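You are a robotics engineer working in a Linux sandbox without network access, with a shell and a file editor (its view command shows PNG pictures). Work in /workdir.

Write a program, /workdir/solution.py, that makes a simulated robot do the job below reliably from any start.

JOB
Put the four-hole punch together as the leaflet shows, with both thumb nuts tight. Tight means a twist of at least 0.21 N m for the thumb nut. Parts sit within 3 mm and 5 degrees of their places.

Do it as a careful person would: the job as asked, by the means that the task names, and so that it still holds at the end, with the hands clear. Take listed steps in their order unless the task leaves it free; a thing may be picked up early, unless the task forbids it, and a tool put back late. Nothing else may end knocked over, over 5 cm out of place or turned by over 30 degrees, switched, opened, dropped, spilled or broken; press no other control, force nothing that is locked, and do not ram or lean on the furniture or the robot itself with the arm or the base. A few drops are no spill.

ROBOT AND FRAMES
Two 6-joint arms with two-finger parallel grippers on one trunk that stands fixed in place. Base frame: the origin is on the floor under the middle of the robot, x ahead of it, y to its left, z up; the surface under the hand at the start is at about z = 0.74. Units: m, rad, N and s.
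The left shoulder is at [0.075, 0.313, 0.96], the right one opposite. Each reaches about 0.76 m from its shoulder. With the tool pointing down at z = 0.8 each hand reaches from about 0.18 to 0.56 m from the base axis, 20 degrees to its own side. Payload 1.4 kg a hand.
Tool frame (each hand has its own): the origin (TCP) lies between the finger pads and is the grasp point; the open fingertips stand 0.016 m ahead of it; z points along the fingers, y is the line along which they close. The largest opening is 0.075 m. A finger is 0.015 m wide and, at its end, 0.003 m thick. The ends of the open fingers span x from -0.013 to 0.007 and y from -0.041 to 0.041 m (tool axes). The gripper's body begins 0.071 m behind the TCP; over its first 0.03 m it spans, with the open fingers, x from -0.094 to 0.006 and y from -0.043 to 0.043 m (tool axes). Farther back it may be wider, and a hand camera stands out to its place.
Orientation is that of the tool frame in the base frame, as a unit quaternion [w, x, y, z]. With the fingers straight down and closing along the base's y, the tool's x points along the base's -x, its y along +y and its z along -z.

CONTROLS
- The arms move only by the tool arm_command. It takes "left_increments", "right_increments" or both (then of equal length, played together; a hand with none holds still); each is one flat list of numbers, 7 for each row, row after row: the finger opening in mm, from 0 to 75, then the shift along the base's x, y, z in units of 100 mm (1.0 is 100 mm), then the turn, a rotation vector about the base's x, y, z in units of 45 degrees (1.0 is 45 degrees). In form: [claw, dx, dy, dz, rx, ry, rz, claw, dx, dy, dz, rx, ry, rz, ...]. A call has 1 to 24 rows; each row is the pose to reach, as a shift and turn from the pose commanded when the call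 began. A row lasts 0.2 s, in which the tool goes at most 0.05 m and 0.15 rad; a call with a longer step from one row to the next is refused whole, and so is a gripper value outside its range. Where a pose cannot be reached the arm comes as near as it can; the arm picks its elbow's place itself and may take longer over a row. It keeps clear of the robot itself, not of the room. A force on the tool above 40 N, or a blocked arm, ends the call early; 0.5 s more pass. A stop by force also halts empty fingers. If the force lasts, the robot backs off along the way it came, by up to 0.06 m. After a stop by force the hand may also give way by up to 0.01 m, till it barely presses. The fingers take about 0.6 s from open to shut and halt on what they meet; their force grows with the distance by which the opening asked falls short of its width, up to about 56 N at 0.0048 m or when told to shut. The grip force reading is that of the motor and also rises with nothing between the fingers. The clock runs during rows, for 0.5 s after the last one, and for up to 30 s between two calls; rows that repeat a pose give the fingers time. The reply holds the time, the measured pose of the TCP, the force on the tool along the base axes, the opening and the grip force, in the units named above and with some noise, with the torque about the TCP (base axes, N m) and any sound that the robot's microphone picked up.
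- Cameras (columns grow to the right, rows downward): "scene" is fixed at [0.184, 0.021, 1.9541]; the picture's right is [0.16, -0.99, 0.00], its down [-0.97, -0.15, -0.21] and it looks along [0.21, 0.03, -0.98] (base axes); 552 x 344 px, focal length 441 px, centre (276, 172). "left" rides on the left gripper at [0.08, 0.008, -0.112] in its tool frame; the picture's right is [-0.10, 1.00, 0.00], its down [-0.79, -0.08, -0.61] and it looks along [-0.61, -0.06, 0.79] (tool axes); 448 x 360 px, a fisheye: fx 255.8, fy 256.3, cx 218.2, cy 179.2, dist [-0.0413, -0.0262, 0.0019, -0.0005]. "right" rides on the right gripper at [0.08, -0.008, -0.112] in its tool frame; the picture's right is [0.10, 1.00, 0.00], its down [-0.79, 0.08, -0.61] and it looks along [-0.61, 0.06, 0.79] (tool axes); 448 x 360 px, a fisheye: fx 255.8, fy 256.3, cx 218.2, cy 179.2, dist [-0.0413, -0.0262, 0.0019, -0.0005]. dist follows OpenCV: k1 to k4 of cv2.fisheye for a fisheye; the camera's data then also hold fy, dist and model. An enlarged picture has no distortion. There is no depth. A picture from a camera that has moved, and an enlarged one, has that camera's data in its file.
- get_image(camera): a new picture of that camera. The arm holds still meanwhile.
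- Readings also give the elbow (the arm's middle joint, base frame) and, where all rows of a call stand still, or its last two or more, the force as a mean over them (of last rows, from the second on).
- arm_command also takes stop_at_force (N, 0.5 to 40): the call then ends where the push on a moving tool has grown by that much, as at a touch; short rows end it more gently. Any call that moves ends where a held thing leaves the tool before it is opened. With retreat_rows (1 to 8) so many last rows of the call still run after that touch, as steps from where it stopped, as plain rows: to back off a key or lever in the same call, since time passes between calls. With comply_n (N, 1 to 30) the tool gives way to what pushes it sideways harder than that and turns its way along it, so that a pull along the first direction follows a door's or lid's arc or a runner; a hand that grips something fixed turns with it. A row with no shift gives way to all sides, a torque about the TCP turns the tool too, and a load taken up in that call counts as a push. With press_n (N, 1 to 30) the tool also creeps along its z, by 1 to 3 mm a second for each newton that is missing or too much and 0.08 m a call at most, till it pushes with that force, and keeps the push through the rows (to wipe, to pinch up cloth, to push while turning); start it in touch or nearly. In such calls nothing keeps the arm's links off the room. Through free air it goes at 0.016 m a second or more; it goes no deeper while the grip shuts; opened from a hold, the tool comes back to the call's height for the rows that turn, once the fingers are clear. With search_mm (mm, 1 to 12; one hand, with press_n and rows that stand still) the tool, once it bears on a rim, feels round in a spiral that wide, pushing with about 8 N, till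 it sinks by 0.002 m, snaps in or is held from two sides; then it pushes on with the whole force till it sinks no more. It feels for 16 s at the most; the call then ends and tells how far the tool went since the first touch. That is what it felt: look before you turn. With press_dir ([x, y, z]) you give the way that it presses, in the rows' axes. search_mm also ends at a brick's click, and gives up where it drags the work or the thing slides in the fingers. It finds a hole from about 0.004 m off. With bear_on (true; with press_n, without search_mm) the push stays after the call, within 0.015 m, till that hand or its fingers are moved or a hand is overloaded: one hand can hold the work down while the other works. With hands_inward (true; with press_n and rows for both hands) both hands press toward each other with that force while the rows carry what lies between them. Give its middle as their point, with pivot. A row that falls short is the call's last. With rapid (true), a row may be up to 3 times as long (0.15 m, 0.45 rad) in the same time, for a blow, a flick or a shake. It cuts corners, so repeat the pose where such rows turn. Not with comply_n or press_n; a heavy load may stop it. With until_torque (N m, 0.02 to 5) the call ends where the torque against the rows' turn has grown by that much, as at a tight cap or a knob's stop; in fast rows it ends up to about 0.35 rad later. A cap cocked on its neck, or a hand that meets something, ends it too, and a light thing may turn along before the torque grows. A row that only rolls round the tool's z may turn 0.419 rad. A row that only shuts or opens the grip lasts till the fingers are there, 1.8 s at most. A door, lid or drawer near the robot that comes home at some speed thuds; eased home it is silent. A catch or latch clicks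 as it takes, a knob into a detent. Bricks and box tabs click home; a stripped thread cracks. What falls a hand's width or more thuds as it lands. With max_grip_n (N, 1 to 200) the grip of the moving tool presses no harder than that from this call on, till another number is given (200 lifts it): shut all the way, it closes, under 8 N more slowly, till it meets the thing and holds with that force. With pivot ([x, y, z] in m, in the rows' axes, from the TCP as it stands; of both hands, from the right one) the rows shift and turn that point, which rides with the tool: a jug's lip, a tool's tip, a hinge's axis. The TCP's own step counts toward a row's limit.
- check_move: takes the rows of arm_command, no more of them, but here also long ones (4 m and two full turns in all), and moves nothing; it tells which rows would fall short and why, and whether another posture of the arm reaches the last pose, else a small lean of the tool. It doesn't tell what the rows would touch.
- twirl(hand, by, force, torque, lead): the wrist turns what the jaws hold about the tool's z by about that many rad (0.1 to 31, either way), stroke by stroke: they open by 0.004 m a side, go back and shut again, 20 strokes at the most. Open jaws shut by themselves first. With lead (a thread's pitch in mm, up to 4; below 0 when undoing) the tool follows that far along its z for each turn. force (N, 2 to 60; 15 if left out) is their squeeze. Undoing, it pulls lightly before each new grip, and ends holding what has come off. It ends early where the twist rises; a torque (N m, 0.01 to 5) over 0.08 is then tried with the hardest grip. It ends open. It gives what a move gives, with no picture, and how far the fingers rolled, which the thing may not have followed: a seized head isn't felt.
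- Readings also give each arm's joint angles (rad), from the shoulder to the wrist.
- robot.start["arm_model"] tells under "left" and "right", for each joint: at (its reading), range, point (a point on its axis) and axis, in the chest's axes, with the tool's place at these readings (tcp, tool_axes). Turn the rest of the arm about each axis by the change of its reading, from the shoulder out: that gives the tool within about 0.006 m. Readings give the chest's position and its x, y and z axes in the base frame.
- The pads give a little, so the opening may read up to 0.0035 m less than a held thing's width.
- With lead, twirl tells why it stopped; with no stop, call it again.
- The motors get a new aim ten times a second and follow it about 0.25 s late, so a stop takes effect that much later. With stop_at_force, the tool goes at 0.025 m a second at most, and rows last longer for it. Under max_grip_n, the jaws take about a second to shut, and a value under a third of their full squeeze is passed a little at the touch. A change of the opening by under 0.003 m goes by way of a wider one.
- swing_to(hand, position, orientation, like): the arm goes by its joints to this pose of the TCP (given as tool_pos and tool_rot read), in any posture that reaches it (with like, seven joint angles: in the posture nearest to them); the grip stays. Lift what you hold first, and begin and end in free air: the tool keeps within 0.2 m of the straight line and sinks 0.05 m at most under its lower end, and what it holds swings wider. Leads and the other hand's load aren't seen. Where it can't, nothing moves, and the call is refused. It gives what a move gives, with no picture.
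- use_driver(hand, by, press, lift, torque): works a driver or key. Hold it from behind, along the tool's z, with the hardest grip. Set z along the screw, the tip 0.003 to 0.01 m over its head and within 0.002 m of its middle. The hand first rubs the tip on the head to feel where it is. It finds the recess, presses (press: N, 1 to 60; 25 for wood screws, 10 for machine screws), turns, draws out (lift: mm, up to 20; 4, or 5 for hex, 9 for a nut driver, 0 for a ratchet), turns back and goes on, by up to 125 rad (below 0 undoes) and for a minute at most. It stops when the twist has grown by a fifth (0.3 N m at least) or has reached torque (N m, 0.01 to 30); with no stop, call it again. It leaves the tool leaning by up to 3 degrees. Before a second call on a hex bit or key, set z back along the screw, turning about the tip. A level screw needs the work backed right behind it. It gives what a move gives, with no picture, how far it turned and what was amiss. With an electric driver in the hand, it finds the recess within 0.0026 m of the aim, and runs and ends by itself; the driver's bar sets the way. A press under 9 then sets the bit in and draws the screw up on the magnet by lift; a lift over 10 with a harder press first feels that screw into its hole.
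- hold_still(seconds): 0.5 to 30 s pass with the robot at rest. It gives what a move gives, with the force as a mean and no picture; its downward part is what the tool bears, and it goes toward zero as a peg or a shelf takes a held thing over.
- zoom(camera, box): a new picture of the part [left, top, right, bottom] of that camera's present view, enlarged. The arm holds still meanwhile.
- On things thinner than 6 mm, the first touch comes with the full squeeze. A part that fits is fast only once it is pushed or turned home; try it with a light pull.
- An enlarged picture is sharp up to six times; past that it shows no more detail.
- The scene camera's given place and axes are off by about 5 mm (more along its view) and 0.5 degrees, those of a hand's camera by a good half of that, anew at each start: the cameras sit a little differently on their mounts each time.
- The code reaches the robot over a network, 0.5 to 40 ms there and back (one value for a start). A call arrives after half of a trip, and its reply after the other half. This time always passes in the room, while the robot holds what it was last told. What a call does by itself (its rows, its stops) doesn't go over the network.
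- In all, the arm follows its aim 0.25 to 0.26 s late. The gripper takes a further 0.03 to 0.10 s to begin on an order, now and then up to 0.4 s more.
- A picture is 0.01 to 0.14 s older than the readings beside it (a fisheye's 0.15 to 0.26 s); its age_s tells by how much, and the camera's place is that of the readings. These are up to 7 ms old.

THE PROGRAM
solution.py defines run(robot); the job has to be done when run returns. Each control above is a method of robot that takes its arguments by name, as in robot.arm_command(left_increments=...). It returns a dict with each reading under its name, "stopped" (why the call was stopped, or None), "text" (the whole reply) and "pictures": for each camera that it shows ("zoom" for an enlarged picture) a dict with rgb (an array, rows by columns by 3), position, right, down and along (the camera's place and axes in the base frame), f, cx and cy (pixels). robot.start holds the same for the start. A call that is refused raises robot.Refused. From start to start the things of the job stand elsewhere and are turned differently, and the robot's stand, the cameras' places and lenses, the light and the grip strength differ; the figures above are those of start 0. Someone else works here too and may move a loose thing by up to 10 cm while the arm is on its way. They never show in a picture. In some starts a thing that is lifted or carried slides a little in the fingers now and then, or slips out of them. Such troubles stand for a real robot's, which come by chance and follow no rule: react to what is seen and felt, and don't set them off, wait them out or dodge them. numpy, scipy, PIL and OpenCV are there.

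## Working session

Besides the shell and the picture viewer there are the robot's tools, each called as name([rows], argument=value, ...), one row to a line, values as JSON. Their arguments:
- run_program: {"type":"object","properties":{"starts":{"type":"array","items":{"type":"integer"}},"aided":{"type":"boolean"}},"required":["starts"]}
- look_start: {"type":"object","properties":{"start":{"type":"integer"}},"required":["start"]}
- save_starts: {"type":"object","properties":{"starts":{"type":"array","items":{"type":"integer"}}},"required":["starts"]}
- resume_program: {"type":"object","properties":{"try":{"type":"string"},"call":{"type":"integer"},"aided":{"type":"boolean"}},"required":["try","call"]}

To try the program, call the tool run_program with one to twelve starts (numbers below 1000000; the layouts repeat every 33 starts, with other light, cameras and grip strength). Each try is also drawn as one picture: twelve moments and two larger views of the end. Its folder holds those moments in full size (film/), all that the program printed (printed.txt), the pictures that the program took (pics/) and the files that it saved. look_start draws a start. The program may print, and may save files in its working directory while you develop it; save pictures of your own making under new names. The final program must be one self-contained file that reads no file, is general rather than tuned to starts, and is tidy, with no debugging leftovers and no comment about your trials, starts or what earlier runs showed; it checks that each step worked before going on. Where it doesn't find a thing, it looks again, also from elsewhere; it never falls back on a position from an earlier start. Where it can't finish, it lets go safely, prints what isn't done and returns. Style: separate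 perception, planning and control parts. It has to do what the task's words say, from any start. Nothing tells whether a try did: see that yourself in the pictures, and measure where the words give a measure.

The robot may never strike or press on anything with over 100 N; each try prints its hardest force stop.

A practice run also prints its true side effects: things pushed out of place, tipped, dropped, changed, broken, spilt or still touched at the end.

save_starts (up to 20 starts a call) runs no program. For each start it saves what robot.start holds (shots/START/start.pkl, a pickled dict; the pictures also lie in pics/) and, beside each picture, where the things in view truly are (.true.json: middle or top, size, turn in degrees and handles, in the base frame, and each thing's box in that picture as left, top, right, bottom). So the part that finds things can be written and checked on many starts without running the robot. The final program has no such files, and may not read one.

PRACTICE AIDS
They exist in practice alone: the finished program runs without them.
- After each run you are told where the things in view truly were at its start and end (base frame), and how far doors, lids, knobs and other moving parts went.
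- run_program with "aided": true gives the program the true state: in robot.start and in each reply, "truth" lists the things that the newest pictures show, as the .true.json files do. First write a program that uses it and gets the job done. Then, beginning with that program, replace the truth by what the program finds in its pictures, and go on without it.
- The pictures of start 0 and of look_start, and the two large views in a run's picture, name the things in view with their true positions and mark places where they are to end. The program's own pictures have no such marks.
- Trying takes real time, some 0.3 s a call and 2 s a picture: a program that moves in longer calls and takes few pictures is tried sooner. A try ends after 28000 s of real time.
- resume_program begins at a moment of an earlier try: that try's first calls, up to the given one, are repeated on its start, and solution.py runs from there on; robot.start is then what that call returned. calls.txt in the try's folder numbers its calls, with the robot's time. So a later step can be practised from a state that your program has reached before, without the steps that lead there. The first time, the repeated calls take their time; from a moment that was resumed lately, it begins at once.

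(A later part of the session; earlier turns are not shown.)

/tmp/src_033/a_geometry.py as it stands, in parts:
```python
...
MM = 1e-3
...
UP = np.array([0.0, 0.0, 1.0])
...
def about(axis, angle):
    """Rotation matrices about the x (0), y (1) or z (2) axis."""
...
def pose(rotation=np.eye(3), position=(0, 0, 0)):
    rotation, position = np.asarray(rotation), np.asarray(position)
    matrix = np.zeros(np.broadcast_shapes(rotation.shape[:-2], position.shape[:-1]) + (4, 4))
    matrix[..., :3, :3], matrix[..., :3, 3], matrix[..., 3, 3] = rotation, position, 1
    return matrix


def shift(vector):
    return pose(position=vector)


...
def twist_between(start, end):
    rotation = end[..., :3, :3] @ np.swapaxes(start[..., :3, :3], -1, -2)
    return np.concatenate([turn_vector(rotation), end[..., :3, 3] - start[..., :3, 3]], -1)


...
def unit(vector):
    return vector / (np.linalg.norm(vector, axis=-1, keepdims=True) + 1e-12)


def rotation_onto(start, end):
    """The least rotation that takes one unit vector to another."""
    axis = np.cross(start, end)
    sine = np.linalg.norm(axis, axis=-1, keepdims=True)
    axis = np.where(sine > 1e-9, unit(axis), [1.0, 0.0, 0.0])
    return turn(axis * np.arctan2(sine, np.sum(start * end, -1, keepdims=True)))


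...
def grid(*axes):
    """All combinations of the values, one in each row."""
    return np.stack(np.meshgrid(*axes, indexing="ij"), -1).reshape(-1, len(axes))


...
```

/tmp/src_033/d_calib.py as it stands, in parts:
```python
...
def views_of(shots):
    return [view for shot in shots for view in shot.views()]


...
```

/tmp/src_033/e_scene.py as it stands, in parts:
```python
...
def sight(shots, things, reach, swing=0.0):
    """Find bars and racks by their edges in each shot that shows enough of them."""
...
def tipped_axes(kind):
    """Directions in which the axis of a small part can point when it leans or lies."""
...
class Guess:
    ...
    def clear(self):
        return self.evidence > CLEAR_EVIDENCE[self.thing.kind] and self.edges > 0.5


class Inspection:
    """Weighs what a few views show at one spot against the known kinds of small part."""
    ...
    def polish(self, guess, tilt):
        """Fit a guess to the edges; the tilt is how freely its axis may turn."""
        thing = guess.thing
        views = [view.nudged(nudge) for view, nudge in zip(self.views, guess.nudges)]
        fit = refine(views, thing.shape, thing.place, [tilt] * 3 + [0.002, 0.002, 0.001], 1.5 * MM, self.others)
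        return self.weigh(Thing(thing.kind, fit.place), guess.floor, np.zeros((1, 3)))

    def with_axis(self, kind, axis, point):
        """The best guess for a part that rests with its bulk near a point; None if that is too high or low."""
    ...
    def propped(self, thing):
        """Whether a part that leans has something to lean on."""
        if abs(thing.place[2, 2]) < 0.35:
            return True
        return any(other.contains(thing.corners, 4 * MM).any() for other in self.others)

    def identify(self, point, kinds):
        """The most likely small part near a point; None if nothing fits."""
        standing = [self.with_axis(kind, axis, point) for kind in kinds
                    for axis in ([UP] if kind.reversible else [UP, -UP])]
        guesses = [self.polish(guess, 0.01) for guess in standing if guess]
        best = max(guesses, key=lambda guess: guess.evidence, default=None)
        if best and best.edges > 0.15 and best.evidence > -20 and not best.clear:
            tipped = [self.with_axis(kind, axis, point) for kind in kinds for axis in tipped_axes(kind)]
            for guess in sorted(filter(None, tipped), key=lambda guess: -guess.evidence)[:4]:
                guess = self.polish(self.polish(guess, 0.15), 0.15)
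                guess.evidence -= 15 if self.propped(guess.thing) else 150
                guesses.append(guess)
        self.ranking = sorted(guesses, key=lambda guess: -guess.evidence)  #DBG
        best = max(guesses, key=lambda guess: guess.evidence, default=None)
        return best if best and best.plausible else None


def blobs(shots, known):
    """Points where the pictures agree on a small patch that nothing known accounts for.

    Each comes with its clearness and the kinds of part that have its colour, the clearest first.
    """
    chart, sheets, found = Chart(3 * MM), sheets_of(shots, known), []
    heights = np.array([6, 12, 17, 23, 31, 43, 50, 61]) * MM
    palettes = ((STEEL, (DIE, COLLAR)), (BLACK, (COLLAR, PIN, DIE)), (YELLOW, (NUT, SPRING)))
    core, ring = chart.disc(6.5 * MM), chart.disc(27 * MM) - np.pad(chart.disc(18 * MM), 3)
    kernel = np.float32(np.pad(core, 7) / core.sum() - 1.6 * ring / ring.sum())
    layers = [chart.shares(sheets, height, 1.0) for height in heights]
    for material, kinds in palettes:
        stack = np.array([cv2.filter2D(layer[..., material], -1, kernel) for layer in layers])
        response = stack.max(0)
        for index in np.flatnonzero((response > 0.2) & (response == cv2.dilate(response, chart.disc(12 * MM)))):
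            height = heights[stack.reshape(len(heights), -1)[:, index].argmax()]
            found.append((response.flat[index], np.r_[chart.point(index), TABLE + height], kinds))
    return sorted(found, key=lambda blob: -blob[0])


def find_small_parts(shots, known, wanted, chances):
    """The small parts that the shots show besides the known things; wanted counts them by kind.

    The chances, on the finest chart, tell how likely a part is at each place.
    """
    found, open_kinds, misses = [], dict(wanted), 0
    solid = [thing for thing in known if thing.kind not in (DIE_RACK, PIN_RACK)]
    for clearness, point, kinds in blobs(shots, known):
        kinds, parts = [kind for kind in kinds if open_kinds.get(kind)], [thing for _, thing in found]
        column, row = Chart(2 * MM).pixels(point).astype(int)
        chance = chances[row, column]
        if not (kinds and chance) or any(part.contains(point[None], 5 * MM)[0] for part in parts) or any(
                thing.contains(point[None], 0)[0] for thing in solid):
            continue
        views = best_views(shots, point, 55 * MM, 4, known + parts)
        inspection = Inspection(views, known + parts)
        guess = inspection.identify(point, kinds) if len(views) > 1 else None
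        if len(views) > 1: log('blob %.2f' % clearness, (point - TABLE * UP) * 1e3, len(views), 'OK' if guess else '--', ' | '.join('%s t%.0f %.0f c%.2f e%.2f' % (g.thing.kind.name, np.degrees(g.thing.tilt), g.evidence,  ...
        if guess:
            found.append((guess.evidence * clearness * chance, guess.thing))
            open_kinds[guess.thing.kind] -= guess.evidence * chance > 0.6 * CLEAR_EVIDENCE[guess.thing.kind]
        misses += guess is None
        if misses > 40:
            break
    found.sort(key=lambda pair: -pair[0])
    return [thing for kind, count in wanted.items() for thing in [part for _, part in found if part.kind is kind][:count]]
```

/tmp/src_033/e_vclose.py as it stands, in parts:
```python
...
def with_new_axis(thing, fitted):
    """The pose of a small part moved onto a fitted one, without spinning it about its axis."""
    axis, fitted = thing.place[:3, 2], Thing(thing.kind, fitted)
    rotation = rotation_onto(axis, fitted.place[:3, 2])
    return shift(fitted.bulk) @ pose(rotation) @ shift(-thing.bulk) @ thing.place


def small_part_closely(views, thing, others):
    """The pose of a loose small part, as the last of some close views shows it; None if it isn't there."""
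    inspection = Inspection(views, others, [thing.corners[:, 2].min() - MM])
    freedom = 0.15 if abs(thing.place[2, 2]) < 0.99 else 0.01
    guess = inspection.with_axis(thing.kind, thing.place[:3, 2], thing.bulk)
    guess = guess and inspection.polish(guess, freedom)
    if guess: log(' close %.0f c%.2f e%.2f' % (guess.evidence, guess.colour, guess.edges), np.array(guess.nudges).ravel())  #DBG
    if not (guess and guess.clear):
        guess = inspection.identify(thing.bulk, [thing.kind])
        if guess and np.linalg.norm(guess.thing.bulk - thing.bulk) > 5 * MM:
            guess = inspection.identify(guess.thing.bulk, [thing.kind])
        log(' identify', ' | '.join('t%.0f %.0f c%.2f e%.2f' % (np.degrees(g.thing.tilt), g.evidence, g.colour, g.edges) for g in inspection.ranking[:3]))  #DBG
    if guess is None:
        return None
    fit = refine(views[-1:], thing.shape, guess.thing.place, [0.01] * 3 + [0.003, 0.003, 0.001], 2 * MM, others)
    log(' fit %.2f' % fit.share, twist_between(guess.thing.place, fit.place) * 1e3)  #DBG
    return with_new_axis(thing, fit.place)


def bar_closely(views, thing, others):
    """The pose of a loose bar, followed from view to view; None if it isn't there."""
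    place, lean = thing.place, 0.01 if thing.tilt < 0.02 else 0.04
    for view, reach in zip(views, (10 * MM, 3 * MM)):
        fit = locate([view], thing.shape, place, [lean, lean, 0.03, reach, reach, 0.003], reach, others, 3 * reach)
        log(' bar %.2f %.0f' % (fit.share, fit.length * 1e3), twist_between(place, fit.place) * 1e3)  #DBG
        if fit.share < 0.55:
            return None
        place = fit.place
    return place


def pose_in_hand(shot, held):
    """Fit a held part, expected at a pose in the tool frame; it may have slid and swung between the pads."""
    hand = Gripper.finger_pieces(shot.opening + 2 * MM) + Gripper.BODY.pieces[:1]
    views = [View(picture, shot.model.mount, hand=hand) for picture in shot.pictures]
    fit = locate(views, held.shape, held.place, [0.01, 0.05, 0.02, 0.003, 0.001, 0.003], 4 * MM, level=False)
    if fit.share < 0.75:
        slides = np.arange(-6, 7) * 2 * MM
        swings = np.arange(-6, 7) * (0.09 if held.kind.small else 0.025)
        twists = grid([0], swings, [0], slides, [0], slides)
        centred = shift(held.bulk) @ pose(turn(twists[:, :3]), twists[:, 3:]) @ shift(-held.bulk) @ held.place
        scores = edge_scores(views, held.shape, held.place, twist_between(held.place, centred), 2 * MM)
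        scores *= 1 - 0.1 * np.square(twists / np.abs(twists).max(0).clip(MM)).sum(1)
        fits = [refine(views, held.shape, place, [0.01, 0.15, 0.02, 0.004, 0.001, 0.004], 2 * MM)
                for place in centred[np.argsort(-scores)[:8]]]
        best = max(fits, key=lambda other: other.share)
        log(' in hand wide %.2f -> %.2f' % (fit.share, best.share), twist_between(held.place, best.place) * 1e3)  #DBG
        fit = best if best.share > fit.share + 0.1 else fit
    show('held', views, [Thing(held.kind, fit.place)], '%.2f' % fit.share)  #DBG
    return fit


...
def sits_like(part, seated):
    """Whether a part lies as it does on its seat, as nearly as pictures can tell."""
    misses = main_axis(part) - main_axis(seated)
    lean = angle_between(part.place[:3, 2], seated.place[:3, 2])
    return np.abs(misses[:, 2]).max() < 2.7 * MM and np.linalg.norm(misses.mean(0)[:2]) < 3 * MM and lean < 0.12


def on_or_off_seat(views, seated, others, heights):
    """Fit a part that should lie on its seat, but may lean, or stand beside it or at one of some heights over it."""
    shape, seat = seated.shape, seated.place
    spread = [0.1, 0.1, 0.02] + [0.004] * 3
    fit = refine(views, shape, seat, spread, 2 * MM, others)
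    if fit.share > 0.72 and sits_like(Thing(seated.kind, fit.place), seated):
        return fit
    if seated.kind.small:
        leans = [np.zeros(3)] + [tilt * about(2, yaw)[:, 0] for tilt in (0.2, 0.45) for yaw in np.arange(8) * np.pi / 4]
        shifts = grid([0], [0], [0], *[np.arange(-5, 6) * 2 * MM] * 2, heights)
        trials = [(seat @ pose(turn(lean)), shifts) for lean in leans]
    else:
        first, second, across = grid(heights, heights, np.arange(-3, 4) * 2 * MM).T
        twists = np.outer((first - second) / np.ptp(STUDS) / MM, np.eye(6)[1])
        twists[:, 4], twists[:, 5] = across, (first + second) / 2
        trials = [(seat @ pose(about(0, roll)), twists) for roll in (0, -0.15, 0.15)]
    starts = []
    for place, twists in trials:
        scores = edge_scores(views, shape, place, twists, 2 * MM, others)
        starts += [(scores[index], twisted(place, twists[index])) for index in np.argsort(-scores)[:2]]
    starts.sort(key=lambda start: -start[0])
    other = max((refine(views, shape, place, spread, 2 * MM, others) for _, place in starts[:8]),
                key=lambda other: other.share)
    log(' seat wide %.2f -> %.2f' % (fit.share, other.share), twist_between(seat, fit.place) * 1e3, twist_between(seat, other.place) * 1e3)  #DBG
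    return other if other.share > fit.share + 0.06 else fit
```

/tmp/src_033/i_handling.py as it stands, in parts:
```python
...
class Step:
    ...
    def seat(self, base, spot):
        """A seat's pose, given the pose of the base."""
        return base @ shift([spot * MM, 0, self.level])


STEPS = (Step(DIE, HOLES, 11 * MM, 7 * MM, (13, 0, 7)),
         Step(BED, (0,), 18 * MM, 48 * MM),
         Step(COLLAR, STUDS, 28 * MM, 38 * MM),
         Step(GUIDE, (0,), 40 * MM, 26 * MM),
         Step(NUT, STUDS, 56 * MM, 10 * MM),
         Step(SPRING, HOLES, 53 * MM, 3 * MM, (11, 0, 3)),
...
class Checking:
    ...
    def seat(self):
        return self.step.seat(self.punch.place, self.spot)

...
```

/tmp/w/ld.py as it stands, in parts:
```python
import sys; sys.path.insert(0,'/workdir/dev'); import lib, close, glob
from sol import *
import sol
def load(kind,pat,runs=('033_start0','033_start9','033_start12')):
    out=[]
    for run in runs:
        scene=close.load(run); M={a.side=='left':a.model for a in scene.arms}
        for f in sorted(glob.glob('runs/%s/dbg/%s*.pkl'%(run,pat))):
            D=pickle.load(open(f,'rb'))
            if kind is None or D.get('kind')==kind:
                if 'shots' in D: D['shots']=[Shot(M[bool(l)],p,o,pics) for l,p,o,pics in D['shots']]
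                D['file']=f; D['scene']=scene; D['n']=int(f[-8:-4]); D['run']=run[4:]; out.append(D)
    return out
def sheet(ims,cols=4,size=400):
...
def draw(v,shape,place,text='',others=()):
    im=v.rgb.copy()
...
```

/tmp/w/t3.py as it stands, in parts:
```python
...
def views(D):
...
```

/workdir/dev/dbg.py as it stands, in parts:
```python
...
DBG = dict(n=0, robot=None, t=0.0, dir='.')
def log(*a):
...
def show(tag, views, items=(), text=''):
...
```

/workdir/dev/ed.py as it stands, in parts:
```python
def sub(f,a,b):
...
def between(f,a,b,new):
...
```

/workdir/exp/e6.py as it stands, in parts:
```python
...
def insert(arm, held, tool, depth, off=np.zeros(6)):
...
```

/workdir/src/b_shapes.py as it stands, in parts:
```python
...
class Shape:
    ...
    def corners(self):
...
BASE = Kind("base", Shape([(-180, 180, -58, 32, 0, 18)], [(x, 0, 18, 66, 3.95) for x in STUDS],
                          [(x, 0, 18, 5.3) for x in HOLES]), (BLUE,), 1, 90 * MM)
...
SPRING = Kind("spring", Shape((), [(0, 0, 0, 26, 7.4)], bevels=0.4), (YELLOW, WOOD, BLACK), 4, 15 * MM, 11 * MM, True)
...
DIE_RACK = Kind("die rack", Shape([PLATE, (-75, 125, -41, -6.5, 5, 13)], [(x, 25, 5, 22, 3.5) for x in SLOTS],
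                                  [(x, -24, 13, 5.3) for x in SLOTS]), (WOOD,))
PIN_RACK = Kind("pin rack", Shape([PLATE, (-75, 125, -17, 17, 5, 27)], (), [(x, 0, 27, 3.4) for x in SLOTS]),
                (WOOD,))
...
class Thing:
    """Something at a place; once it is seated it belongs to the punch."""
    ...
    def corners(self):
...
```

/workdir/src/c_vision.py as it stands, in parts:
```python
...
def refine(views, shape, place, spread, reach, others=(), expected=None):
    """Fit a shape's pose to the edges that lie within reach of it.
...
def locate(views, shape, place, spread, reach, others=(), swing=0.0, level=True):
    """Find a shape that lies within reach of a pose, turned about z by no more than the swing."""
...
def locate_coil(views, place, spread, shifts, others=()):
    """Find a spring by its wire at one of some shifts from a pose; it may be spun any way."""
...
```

View /tmp/w/s.png

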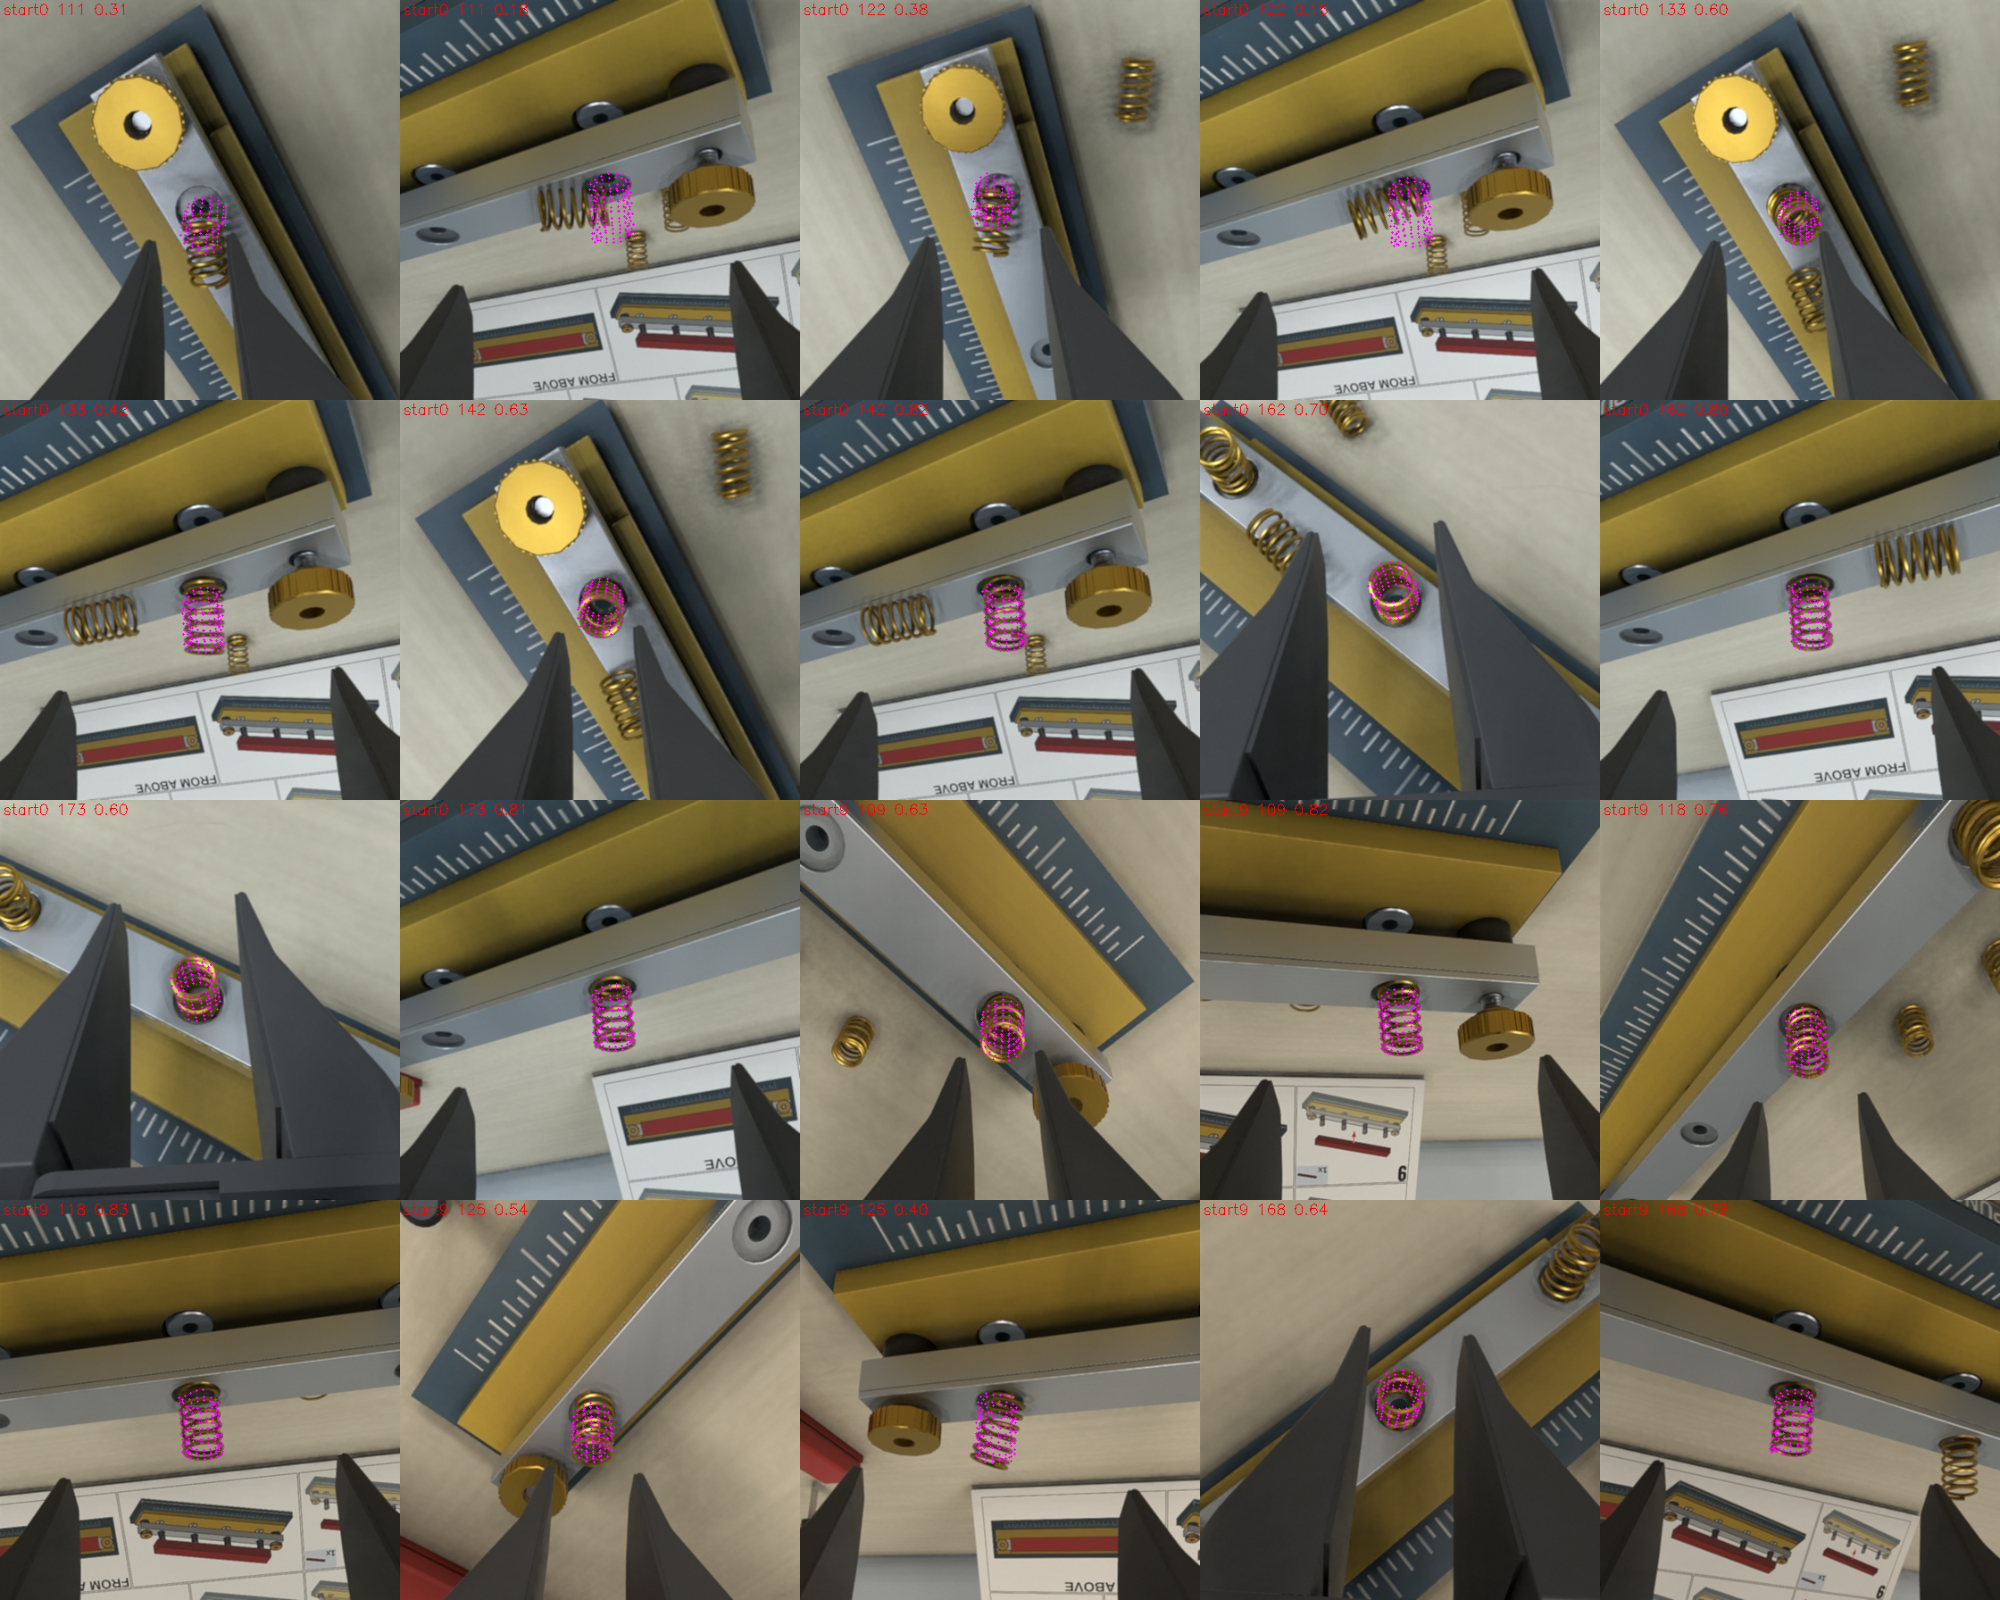

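```bash
cd /workdir; python3 dev/nuts.py 033 | cut -c1-200; grep -h -E "nut (stopped|tight)|twists|done thumb|nut turns|nut setback" runs/033_start{0,5,9,12}/log.txt | cut -c1-210 | head -60
```

```text
033_start0 
   h 3.9 land 27.9 turned 25.5 pulled 26.4 stopped 18.5 y-102 tight 17.0 y-96 DONE 6.9 DONE 6.9 
   h 3.2 land 26.8 turned 23.4 pulled 23.5 stopped 18.2 y-168 tight 15.4 y-58 DONE 7. DONE 7.1
033_start12 
   h 6.0 land 28.0 turned 25.5 pulled 26.6 17.9 18.1 17.2 17.9 18.9 18.5 17.9 17.9 17.9 stopped 18.1 y-67 tight 17.6 y-60 DONE 0.5 
   h 8.2 land 32.6 turned 30.2 pulled 31.5 23.9 24.3 23.3 22.7 23.2 23.7 22.6 22.2 22.7 stopped 23.8 y-173 tight 21.8 y-100 DONE 0.5
033_start5 
   h 5.6 land 27.2 turned 24.0 pulled 24.5 16.3 16.2 15.6 15.8 16.4 15.7 15.6 17.1 stopped 16.6 y93 tight 17.1 y-57 DONE 0.1 
   h 3.7 land 22.8 turned 22.2 pulled 23.0 MISS
033_start9 
   h 6.1 land 30.5 turned 30.6 pulled 39.0 
   h 5.9 land 30.4 felt 27.0 turned 27.1 pulled 34.2 
   h 5.7 land 31.1 felt 31.3 turned 28.0 pulled 29.2 20.7 20.5 20.5 20.2 19.9 21.4 20.7 20.0 21.3 stopped 21.1 y-74 tight 21.1 y-60 DONE 0.1 
   h 3.3 land 27.2 turned 24.3 pulled 25.5 stopped 15.4 y-95 tight 15.0 y-90 DONE 7.1 DONE 7.3
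  564   57  354   nut stopped open 25.6 grip 15.7 moment [0.02, -0.04, -0.03] tcp [-0.4 -7.  18.5] yaw -102.5
  578   57  367   twists [-0.26, -0.12, -0.13, 0.04, -0.02, 0.12, 0.05, 0.37, 0.43]
  578   57  367   nut tight open 26.9 grip 55.5 moment [-0.04, -0.27, 0.43] tcp [ 1.4  3.5 17. ] yaw -96.5
  578   57  367   nut turns 0.0
  585   58  373  done thumb nut 77 2 0.75 [-17.8 -32.7  -0.   -0.6  -0.7   6.9] False no truth
  589   59  375  done thumb nut 79 3 0.71 [-17.4 -29.6   3.   -0.6  -0.7   6.9] False no truth
  646   61  400   nut stopped open 25.3 grip 15.9 moment [-0.08, 0.04, -0.05] tcp [-16.9  -5.1  18.2] yaw -168.4
  663   61  415   twists [0.15, 0.23, 0.19, 0.25, 0.27, 0.31, 0.39, 0.4, 0.37, 0.39, 0.48]
  663   61  415   nut tight open 24.8 grip 54.5 moment [-0.45, -0.17, 0.48] tcp [  7.  -11.1  15.4] yaw -57.8
  663   61  415   nut turns 0.0
  671   62  421  done thumb nut 86 2 0.55 [-15.4 -43.1  -0.    1.7   0.5   7. ] False no truth
  674   63  423  done thumb nut 88 3 0.51 [-33.3   7.6  -1.9   0.8   0.2   7.1] False no truth
  660   49  441   nut stopped open 26.3 grip 13.4 moment [0.05, -0.06, 0.03] tcp [ 0.4  4.2 16.6] yaw 92.7
  676   49  454   twists [0.15, 0.21, 0.22, 0.28, 0.2, 0.35, 0.34, 0.35, 0.52]
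  676   49  454   nut tight open 25.3 grip 53.1 moment [-0.12, 0.37, 0.52] tcp [ 2.7 -3.9 17.1] yaw -57.2
  676   49  454   nut turns 5.5
  684   50  460  done thumb nut 78 2 0.50 [-56.5 -81.5  -7.7   2.5  -0.    0.1] True no truth
  763   53  499   nut setback the fingers missed the thumb nut on its stud
  767   53  503   nut setback the fingers missed the thumb nut on its stud
  772   53  507   nut setback the fingers missed the thumb nut on its stud
  777   53  511   nut setback the fingers missed the thumb nut on its stud
  782   53  515   nut setback the fingers missed the thumb nut on its stud
  786   53  519   nut setback the fingers missed the thumb nut on its stud
  791   53  523   nut setback the fingers missed the thumb nut on its stud
  796   53  527   nut setback the fingers missed the thumb nut on its stud
  800   53  531   nut setback the fingers missed the thumb nut on its stud
  805   53  535   nut setback the fingers missed the thumb nut on its stud
  810   53  539   nut setback the fingers missed the thumb nut on its stud
  814   53  543   nut setback the fingers missed the thumb nut on its stud
  819   53  547   nut setback the fingers missed the thumb nut on its stud
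  823   53  551   nut setback the fingers missed the thumb nut on its stud
  828   53  555   nut setback the fingers missed the thumb nut on its stud
  832   53  559   nut setback the fingers missed the thumb nut on its stud
  837   53  563   nut setback the fingers missed the thumb nut on its stud
  841   53  567   nut setback the fingers missed the thumb nut on its stud
  794   56  449   nut stopped open 25.9 grip 12.4 moment [0.07, -0.06, -0.02] tcp [ 1.9 -0.7 21.1] yaw -73.5
  806   56  461   twists [0.2, 0.18, 0.32, 0.37, 0.31, 0.41, 0.39, 0.44]
  806   56  461   nut tight open 26.7 grip 54.6 moment [-0.1, 0.02, 0.44] tcp [ 1.7 -0.5 21.1] yaw -60.1
  806   56  461   nut turns 6.2
  814   56  467  done thumb nut 89 2 0.74 [-16.9 -11.   -0.   -0.2   0.2   0.1] True no truth
  905   61  515   nut stopped open 26.9 grip 15.5 moment [0.06, 0.02, 0.11] tcp [-0.3  1.6 15.4] yaw -94.8
  911   61  521   twists [0.25, 0.63]
  911   61  521   nut tight open 25.8 grip 53.9 moment [-0.03, -0.22, 0.63] tcp [-1.   2.6 15. ] yaw -90.5
  911   61  521   nut turns 0.0
  918   62  527  done thumb nut 100 2 0.77 [-16.2 -16.5  -1.6  -0.2  -0.    7.1] False no truth
  921   63  529  done thumb nut 102 3 0.72 [-24.7 -19.   -0.   -0.1  -0.1   7.3] False no truth
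 1124  107  740   nut stopped open 25.3 grip 9.2 moment [-0.02, -0.07, 0.02] tcp [ 0.8  0.5 18.1] yaw -66.8
 1138  107  754   twists [0.13, 0.16, 0.22, 0.25, 0.25, 0.29, 0.32, 0.4, 0.4, 0.48]
 1138  107  754   nut tight open 26.9 grip 51.0 moment [-0.13, 0.33, 0.48] tcp [ 2.2 -2.3 17.6] yaw -59.5
 1138  107  754   nut turns 6.2
 1146  109  760  done thumb nut 116 2 0.59 [ -4.8 -39.5  -0.    1.8   0.1   0.5] True no truth
 1371  117  862   nut stopped open 26.1 grip 11.5 moment [-0.1, -0.02, 0.03] tcp [-6.1 -1.6 23.8] yaw -173.1
 1384  117  874   twists [0.17, 0.21, 0.16, 0.21, 0.29, 0.31, 0.35, 0.52]
 1384  117  874   nut tight open 25.8 grip 51.4 moment [-0.01, -0.13, 0.52] tcp [ 0.2 -2.1 21.8] yaw -99.6
 1384  117  874   nut turns 6.2
 1391  118  880  done thumb nut 128 2 0.74 [-20.8  -4.   -0.    0.7  -0.5   0.5] True no truth
```

```bash
cd /workdir; cat > /tmp/w/e3.py <<'EOF'
import sys; sys.path.insert(0,'/workdir/dev')
from ed import *
between('e_vclose.py','def small_part_closely','def bar_closely','''def spring_closely(view, places, others):
    """The best fit of a spring's wire near some poses; one that nearly lies or stands is taken to do so."""
    fits, steps = [], np.arange(-14, 15) * 0.5 * MM
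    for place in places:
        spring, axis = Thing(SPRING, place), place[:3, 2]
        flat = unit(axis * [1, 1, 0]) if abs(axis[2]) < 0.2 else np.sign(axis[2]) * UP if abs(axis[2]) > 0.995 else axis
        place = shift(spring.bulk) @ pose(rotation_onto(axis, flat)) @ shift(-spring.bulk) @ place
        lean = 0.05 if flat is axis else 0.01
        fits.append(locate_coil([view], place, [lean, lean, 0.1, 0.001, 0.001, 0.0003], grid(steps, steps, [0]), others))
        log(' coil t%.0f %.2f' % (np.degrees(spring.tilt), fits[-1].share), twist_between(place, fits[-1].place)[3:] * 1e3)  #DBG
        if fits[-1].share > 0.77:
            break
    return max(fits, key=lambda fit: fit.share)


def small_part_closely(views, thing, others):
    """The pose of a loose small part, as the last of some close views shows it; None if it isn't there."""
    inspection = Inspection(views, others, [thing.corners[:, 2].min() - MM])
    freedom = 0.15 if abs(thing.place[2, 2]) < 0.99 else 0.01
    guess = inspection.with_axis(thing.kind, thing.place[:3, 2], thing.bulk)
    guesses = [inspection.polish(guess, freedom)] if guess else []
    if guesses: log(' close %.0f c%.2f e%.2f' % (guesses[0].evidence, guesses[0].colour, guesses[0].edges), np.array(guesses[0].nudges).ravel())  #DBG
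    if not (guesses and guesses[0].clear):
        guesses = inspection.ranked(thing.bulk, [thing.kind])
        if guesses and guesses[0].plausible and np.linalg.norm(guesses[0].thing.bulk - thing.bulk) > 5 * MM:
            guesses = inspection.ranked(guesses[0].thing.bulk, [thing.kind])
        log(' identify', ' | '.join('t%.0f %.0f c%.2f e%.2f' % (np.degrees(g.thing.tilt), g.evidence, g.colour, g.edges) for g in guesses[:3]))  #DBG
    if thing.kind is SPRING:
        fit = spring_closely(views[-1], [guess.thing.place for guess in guesses] + [thing.place], others)
        if fit.share > 0.6:
            return with_new_axis(thing, fit.place)
    if not (guesses and guesses[0].plausible):
        return None
    fit = refine(views[-1:], thing.shape, guesses[0].thing.place, [0.01] * 3 + [0.003, 0.003, 0.001], 2 * MM, others)
    log(' fit %.2f' % fit.share, twist_between(guesses[0].thing.place, fit.place) * 1e3)  #DBG
    return with_new_axis(thing, fit.place)


''')
sub('e_vclose.py','''    axis, fitted = thing.place[:3, 2], Thing(thing.kind, fitted)
    rotation = rotation_onto(axis, fitted.place[:3, 2])
''','''    axis, fitted = thing.place[:3, 2], Thing(thing.kind, fitted)
    flipped = thing.kind.reversible and axis @ fitted.place[:3, 2] < 0
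    rotation = rotation_onto(axis, (-1 if flipped else 1) * fitted.place[:3, 2])
''')
sub('e_vclose.py','''def pose_in_hand(shot, held):''','''def spring_in_hand(views, held):
    """Fit a held spring; its turns mislead as to its distance, so it is only moved across the line of sight."""
    ray = unit(held.bulk - views[0].eye)
    nearer = np.r_[np.cross(held.bulk - held.place[:3, 3], ray), ray] / (0.2 * MM)
    shifts = 0.5 * MM * grid(np.arange(-10, 11), np.arange(-2, 3)) @ [unit(np.cross([0, 1, 0], ray)), [0, 1, 0]]
    best = None
    for swing in (0, 0.15, -0.15, 0.3, -0.3, 0.45, -0.45):
        prior = np.diag(1 / np.square([0.005, 0.05 if swing else 0.006, 0.005, 0.003, 0.001, 0.003]))
        place = shift(held.bulk) @ pose(about(1, swing)) @ shift(-held.bulk) @ held.place
        fit = locate_coil(views, place, prior + np.outer(nearer, nearer), shifts)
        best = fit if best is None or fit.share > best.share + 0.08 else best
        if best.share > 0.75:
            break
    return best


def pose_in_hand(shot, held):''')
sub('e_vclose.py','''    fit = locate(views, held.shape, held.place, [0.01, 0.05''','''    if held.kind is SPRING:
        fit = spring_in_hand(views, held); show('held', views, [Thing(held.kind, fit.place)], '%.2f' % fit.share); return fit  #DBG
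        return spring_in_hand(views, held)
    fit = locate(views, held.shape, held.place, [0.01, 0.05''')
sub('e_vclose.py','''    fit = refine(views, shape, seat, spread, 2 * MM, others)
''','''    if seated.kind is SPRING:
        steps = np.arange(-4, 5) * 0.5 * MM
        fit = locate_coil(views, seat, [0.03, 0.03, 0.1] + [0.002] * 3, grid(steps, steps, [0]), others)
        if fit.share > 0.62 and sits_like(Thing(SPRING, fit.place), seated):
            return fit
    fit = refine(views, shape, seat, spread, 2 * MM, others)
''')
sub('e_vclose.py','other.share > fit.share + 0.06','other.share > fit.share + 0.08')
between('e_scene.py','    def identify(self, point, kinds):','def blobs','''    def ranked(self, point, kinds):
        """Guesses at a small part near a point, the likeliest first."""
        standing = [self.with_axis(kind, axis, point) for kind in kinds
                    for axis in ([UP] if kind.reversible else [UP, -UP])]
        guesses = [self.polish(guess, 0.01) for guess in standing if guess]
        best = max(guesses, key=lambda guess: guess.evidence, default=None)
        if best and best.edges > 0.15 and best.evidence > -20 and not best.clear:
            tipped = [self.with_axis(kind, axis, point) for kind in kinds for axis in tipped_axes(kind)]
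            for guess in sorted(filter(None, tipped), key=lambda guess: -guess.evidence)[:4]:
                guess = self.polish(self.polish(guess, 0.15), 0.15)
                guess.evidence -= 15 if self.propped(guess.thing) else 150
                guesses.append(guess)
        return sorted(guesses, key=lambda guess: -guess.evidence)


''')
sub('e_scene.py','''        inspection = Inspection(views, known + parts)
        guess = inspection.identify(point, kinds) if len(views) > 1 else None
''','''        guesses = Inspection(views, known + parts).ranked(point, kinds) if len(views) > 1 else []
        guess = guesses[0] if guesses and guesses[0].plausible else None
''')
sub('e_scene.py','for g in inspection.ranking[:3]))','for g in guesses[:3]))')
EOF
python3 /tmp/w/e3.py
cat > /tmp/w/t2.py <<'EOF'
import sys; sys.path.insert(0,'/tmp/w')
from ld import *
ims=[]; LOG=[]
sol.log=lambda *a: LOG.append(' '.join(str(x) for x in a))
for D in load('spring','pre'):
    t=time.time(); LOG.clear()
    V=views_of(D['shots']); thing=Thing(SPRING,D['place']); DBG['robot'].truth=D['truth']
    base=D['scene'].base
    others=[x for x in D['scene'].things if x.kind in (BASE,DIE_RACK,PIN_RACK)]+[Thing(s.kind,s.seat(base.place,p),True) for s in STEPS[:5] for p in s.spots]
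    T=[x for x in D['truth'] if x['name']=='return spring']; T=min(T,key=lambda x:np.linalg.norm(x['centre']-thing.middle)) if T else None
    new=small_part_closely(V,thing,others)
    s='%s %d t%.0f | truth %s | '%(D['run'],D['n'],np.degrees(thing.tilt),T and ('t%s z%.0f d%.0f'%(T['tilt'],T['centre'][2]*1e3,1e3*np.linalg.norm(T['centre']-thing.middle))))
    s+=' '.join(l[6:14] for l in LOG if 'coil' in l)
    if new is not None:
        n=Thing(SPRING,new); s+=' -> t%.0f'%np.degrees(n.tilt)+str((n.middle-T['centre'])*1e3 if T else '')+(' CYL' if 'fit' in LOG[-1] else '')
    print(s,'%.1fs'%(time.time()-t))
EOF
OMP_NUM_THREADS=1 python3 /tmp/w/t2.py
```

```text
start0 89 t0 | truth t0 z753 d3 | t0 0.84  -> t0[-0.2 -2.2 -0.7] 0.4s
start0 96 t0 | truth t0 z753 d25 | t0 0.34  t0 0.06  0.8s
start0 98 t0 | truth t0 z753 d4 | t0 0.89  -> t1[ 1.4 -3.4  1.8] 0.5s
start0 105 t0 | truth t0 z753 d10 | t0 0.84  -> t0[-0.2 -6.   0.9] 0.5s
start0 116 t0 | truth t0 z753 d3 | t1 0.87  -> t0[-0.3 -0.9 -0.3] 0.5s
start0 127 t0 | truth t0 z753 d3 | t1 0.91  -> t0[ 2.1 -2.2 -0.5] 0.5s
start0 136 t13 | truth t16 z808 d5 | t0 0.77  -> t1[-1.  -2.2 -6.3] 1.7s
start0 143 t0 | truth t0 z753 d1 | t0 0.73  t93 0.51 t88 0.52 t20 0.39 t22 0.57 t0 0.86  -> t0[-0.7 -2.8  0.1] 3.5s
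start0 152 t0 | truth t0 z753 d26 | t0 0.32  t0 0.11  0.8s
start0 155 t91 | truth t90 z747 d3 | t92 0.87 -> t90[ 0.1 -4.7  2.5] 0.5s
start0 156 t92 | truth t90 z747 d3 | t93 0.52 t92 0.51 -> t93[-0.5 -6.5  2.3] CYL 0.7s
start0 163 t89 | truth t90 z747 d3 | t86 0.85 -> t90[-0.1 -4.3  3.1] 0.5s
start0 164 t86 | truth t90 z747 d34 | t0 0.20  t86 0.16 0.9s
start0 167 t88 | truth t90 z747 d2 | t85 0.83 -> t89[-0.1 -4.7  1.5] 0.7s
start9 103 t0 | truth t0 z753 d1 | t0 0.92  -> t0[-0.5  0.2  0.2] 0.4s
start9 110 t0 | truth t0 z753 d0 | t1 0.87  -> t0[ 0.  -0.5 -0.7] 0.6s
start9 119 t0 | truth t0 z753 d2 | t0 0.86  -> t0[ 1.7 -0.1 -0.8] 0.7s
start9 128 t15 | truth t20 z808 d4 | t0 0.71  t23 0.77 t15 0.68 t12 0.66 t22 0.50 t15 0.78 -> t14[ 0.8  0.8 -3.1] 3.0s
start9 131 t0 | truth t0 z753 d2 | t1 0.82  -> t1[ 1.5 -1.  -1.8] 0.4s
start9 146 t0 | truth t0 z753 d32 | t0 0.42  t0 0.15  0.7s
start9 149 t0 | truth t0 z753 d2 | t1 0.88  -> t0[-0.6  1.4  2.6] 0.4s
start9 156 t0 | truth t90 z747 d28 | t0 0.30  t0 0.10  0.7s
start9 159 t92 | truth t90 z747 d1 | t91 0.82 -> t90[-0.6 -3.   3.2] 0.5s
start9 160 t91 | truth t90 z747 d9 | t89 0.88 -> t90[ 0.8  2.8 -0.3] 1.6s
start9 161 t89 | truth t90 z747 d3 | t88 0.90 -> t90[1.3 1.7 0.7] 1.0s
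start9 162 t88 | truth t90 z747 d2 | t92 0.74 t88 0.74 -> t90[-1.9  4.8 -0. ] 1.0s
start12 129 t0 | truth t0 z753 d5 | t1 0.85  -> t0[-0.2  3.5  0.1] 0.5s
start12 138 t11 | truth t12 z807 d3 | t0 0.73  t21 0.72 t22 0.73 t19 0.51 t26 0.75 t11 0.88 -> t11[ 1.1  1.7 -0.6] 3.6s
start12 141 t0 | truth t0 z753 d52 | t0 0.18  t95 0.23 t29 0.21 t25 0.11 t103 0.2 t0 0.18  -> t0[48.8 15.8 -1.1] CYL 3.3s
start12 143 t0 | truth t12 z807 d4 | t0 0.71  t27 0.55 t20 0.78 -> t19[0.4 2.1 2.2] 2.6s
start12 150 t0 | truth t0 z753 d3 | t0 0.94  -> t0[0.6 4.5 1.4] 0.5s
start12 161 t16 | truth t13 z807 d3 | t0 0.72  t22 0.78 -> t24[2.3 4.1 2.5] 1.9s
start12 164 t0 | truth t0 z759 d5 | t0 0.86  -> t1[ 0.7  1.2 -3.3] 0.4s
start12 175 t0 | truth t0 z753 d2 | t1 0.83  -> t0[-1.   2.1 -1.3] 0.4s
start12 186 t94 | truth t90 z747 d3 | t89 0.46 t94 0.47 t0 0.33  t101 0.7 t108 0.5 t94 0.81 -> t90[-1.2  0.2  0. ] 2.8s
start12 187 t89 | truth t90 z747 d1 | t89 0.55 t89 0.44 -> t89[-1.1  2.7  0.8] CYL 0.9s
start12 188 t89 | truth t90 z747 d31 | t0 0.23  t89 0.26 0.8s
start12 191 t91 | truth t90 z747 d4 | t94 0.88 -> t90[-0.7  0.9  1.4] 0.6s
start12 192 t94 | truth t90 z747 d23 | t91 0.84 -> t90[-1.  7.  0.] 2.4s
start12 193 t91 | truth t90 z747 d11 | t97 0.94 -> t90[-1.5  1.8  3.1] 0.7s
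start12 194 t97 | truth t90 z747 d7 | t93 0.85 -> t91[-0.2  5.5  2.9] 0.7s
start12 202 t180 | truth t180 z753 d26 | t84 0.49 t83 0.42 t96 0.52 t0 0.89  -> t179[0.5 5.3 0.1] 2.3s
start12 203 t84 | truth t180 z753 d14 | t84 0.47 t84 0.46 -> t83[ 0.8 10.1 -2.9] CYL 0.9s
start12 218 t90 | truth None | t0 0.89  -> t179 0.7s
start12 219 t0 | truth None | t0 0.90  -> t0 0.6s
start12 228 t92 | truth t90 z747 d2 | t93 0.81 -> t90[ 0.5  1.1 -2. ] 1.5s
start12 231 t87 | truth t90 z747 d2 | t83 0.87 -> t91[1.  3.4 1.3] 0.5s
start12 238 t0 | truth t90 z747 d21 | t79 0.55 t74 0.46 t0 0.42  t101 0.5 t104 0.4 t0 0.18  3.4s
start12 241 t93 | truth t90 z747 d5 | t95 0.89 -> t90[-0.3  6.   2. ] 0.7s
start12 242 t95 | truth t90 z747 d4 | t89 0.64 t95 0.65 -> t90[-1.3 -0.5  1.9] 1.0s
start12 255 t90 | truth t90 z747 d2 | t93 0.88 -> t91[ 0.9  2.7 -1. ] 0.7s
start12 262 t90 | truth t90 z747 d26 | t0 0.23  t90 0.19 1.2s
start12 265 t91 | truth t90 z747 d3 | t87 0.92 -> t91[-0.5  5.4 -0.1] 1.4s
start12 266 t87 | truth t90 z747 d6 | t99 0.89 -> t90[-1.1  0.6  1. ] 0.8s
start12 267 t99 | truth t90 z747 d2 | t95 0.88 -> t90[-1.3  0.7  2.6] 0.5s
```

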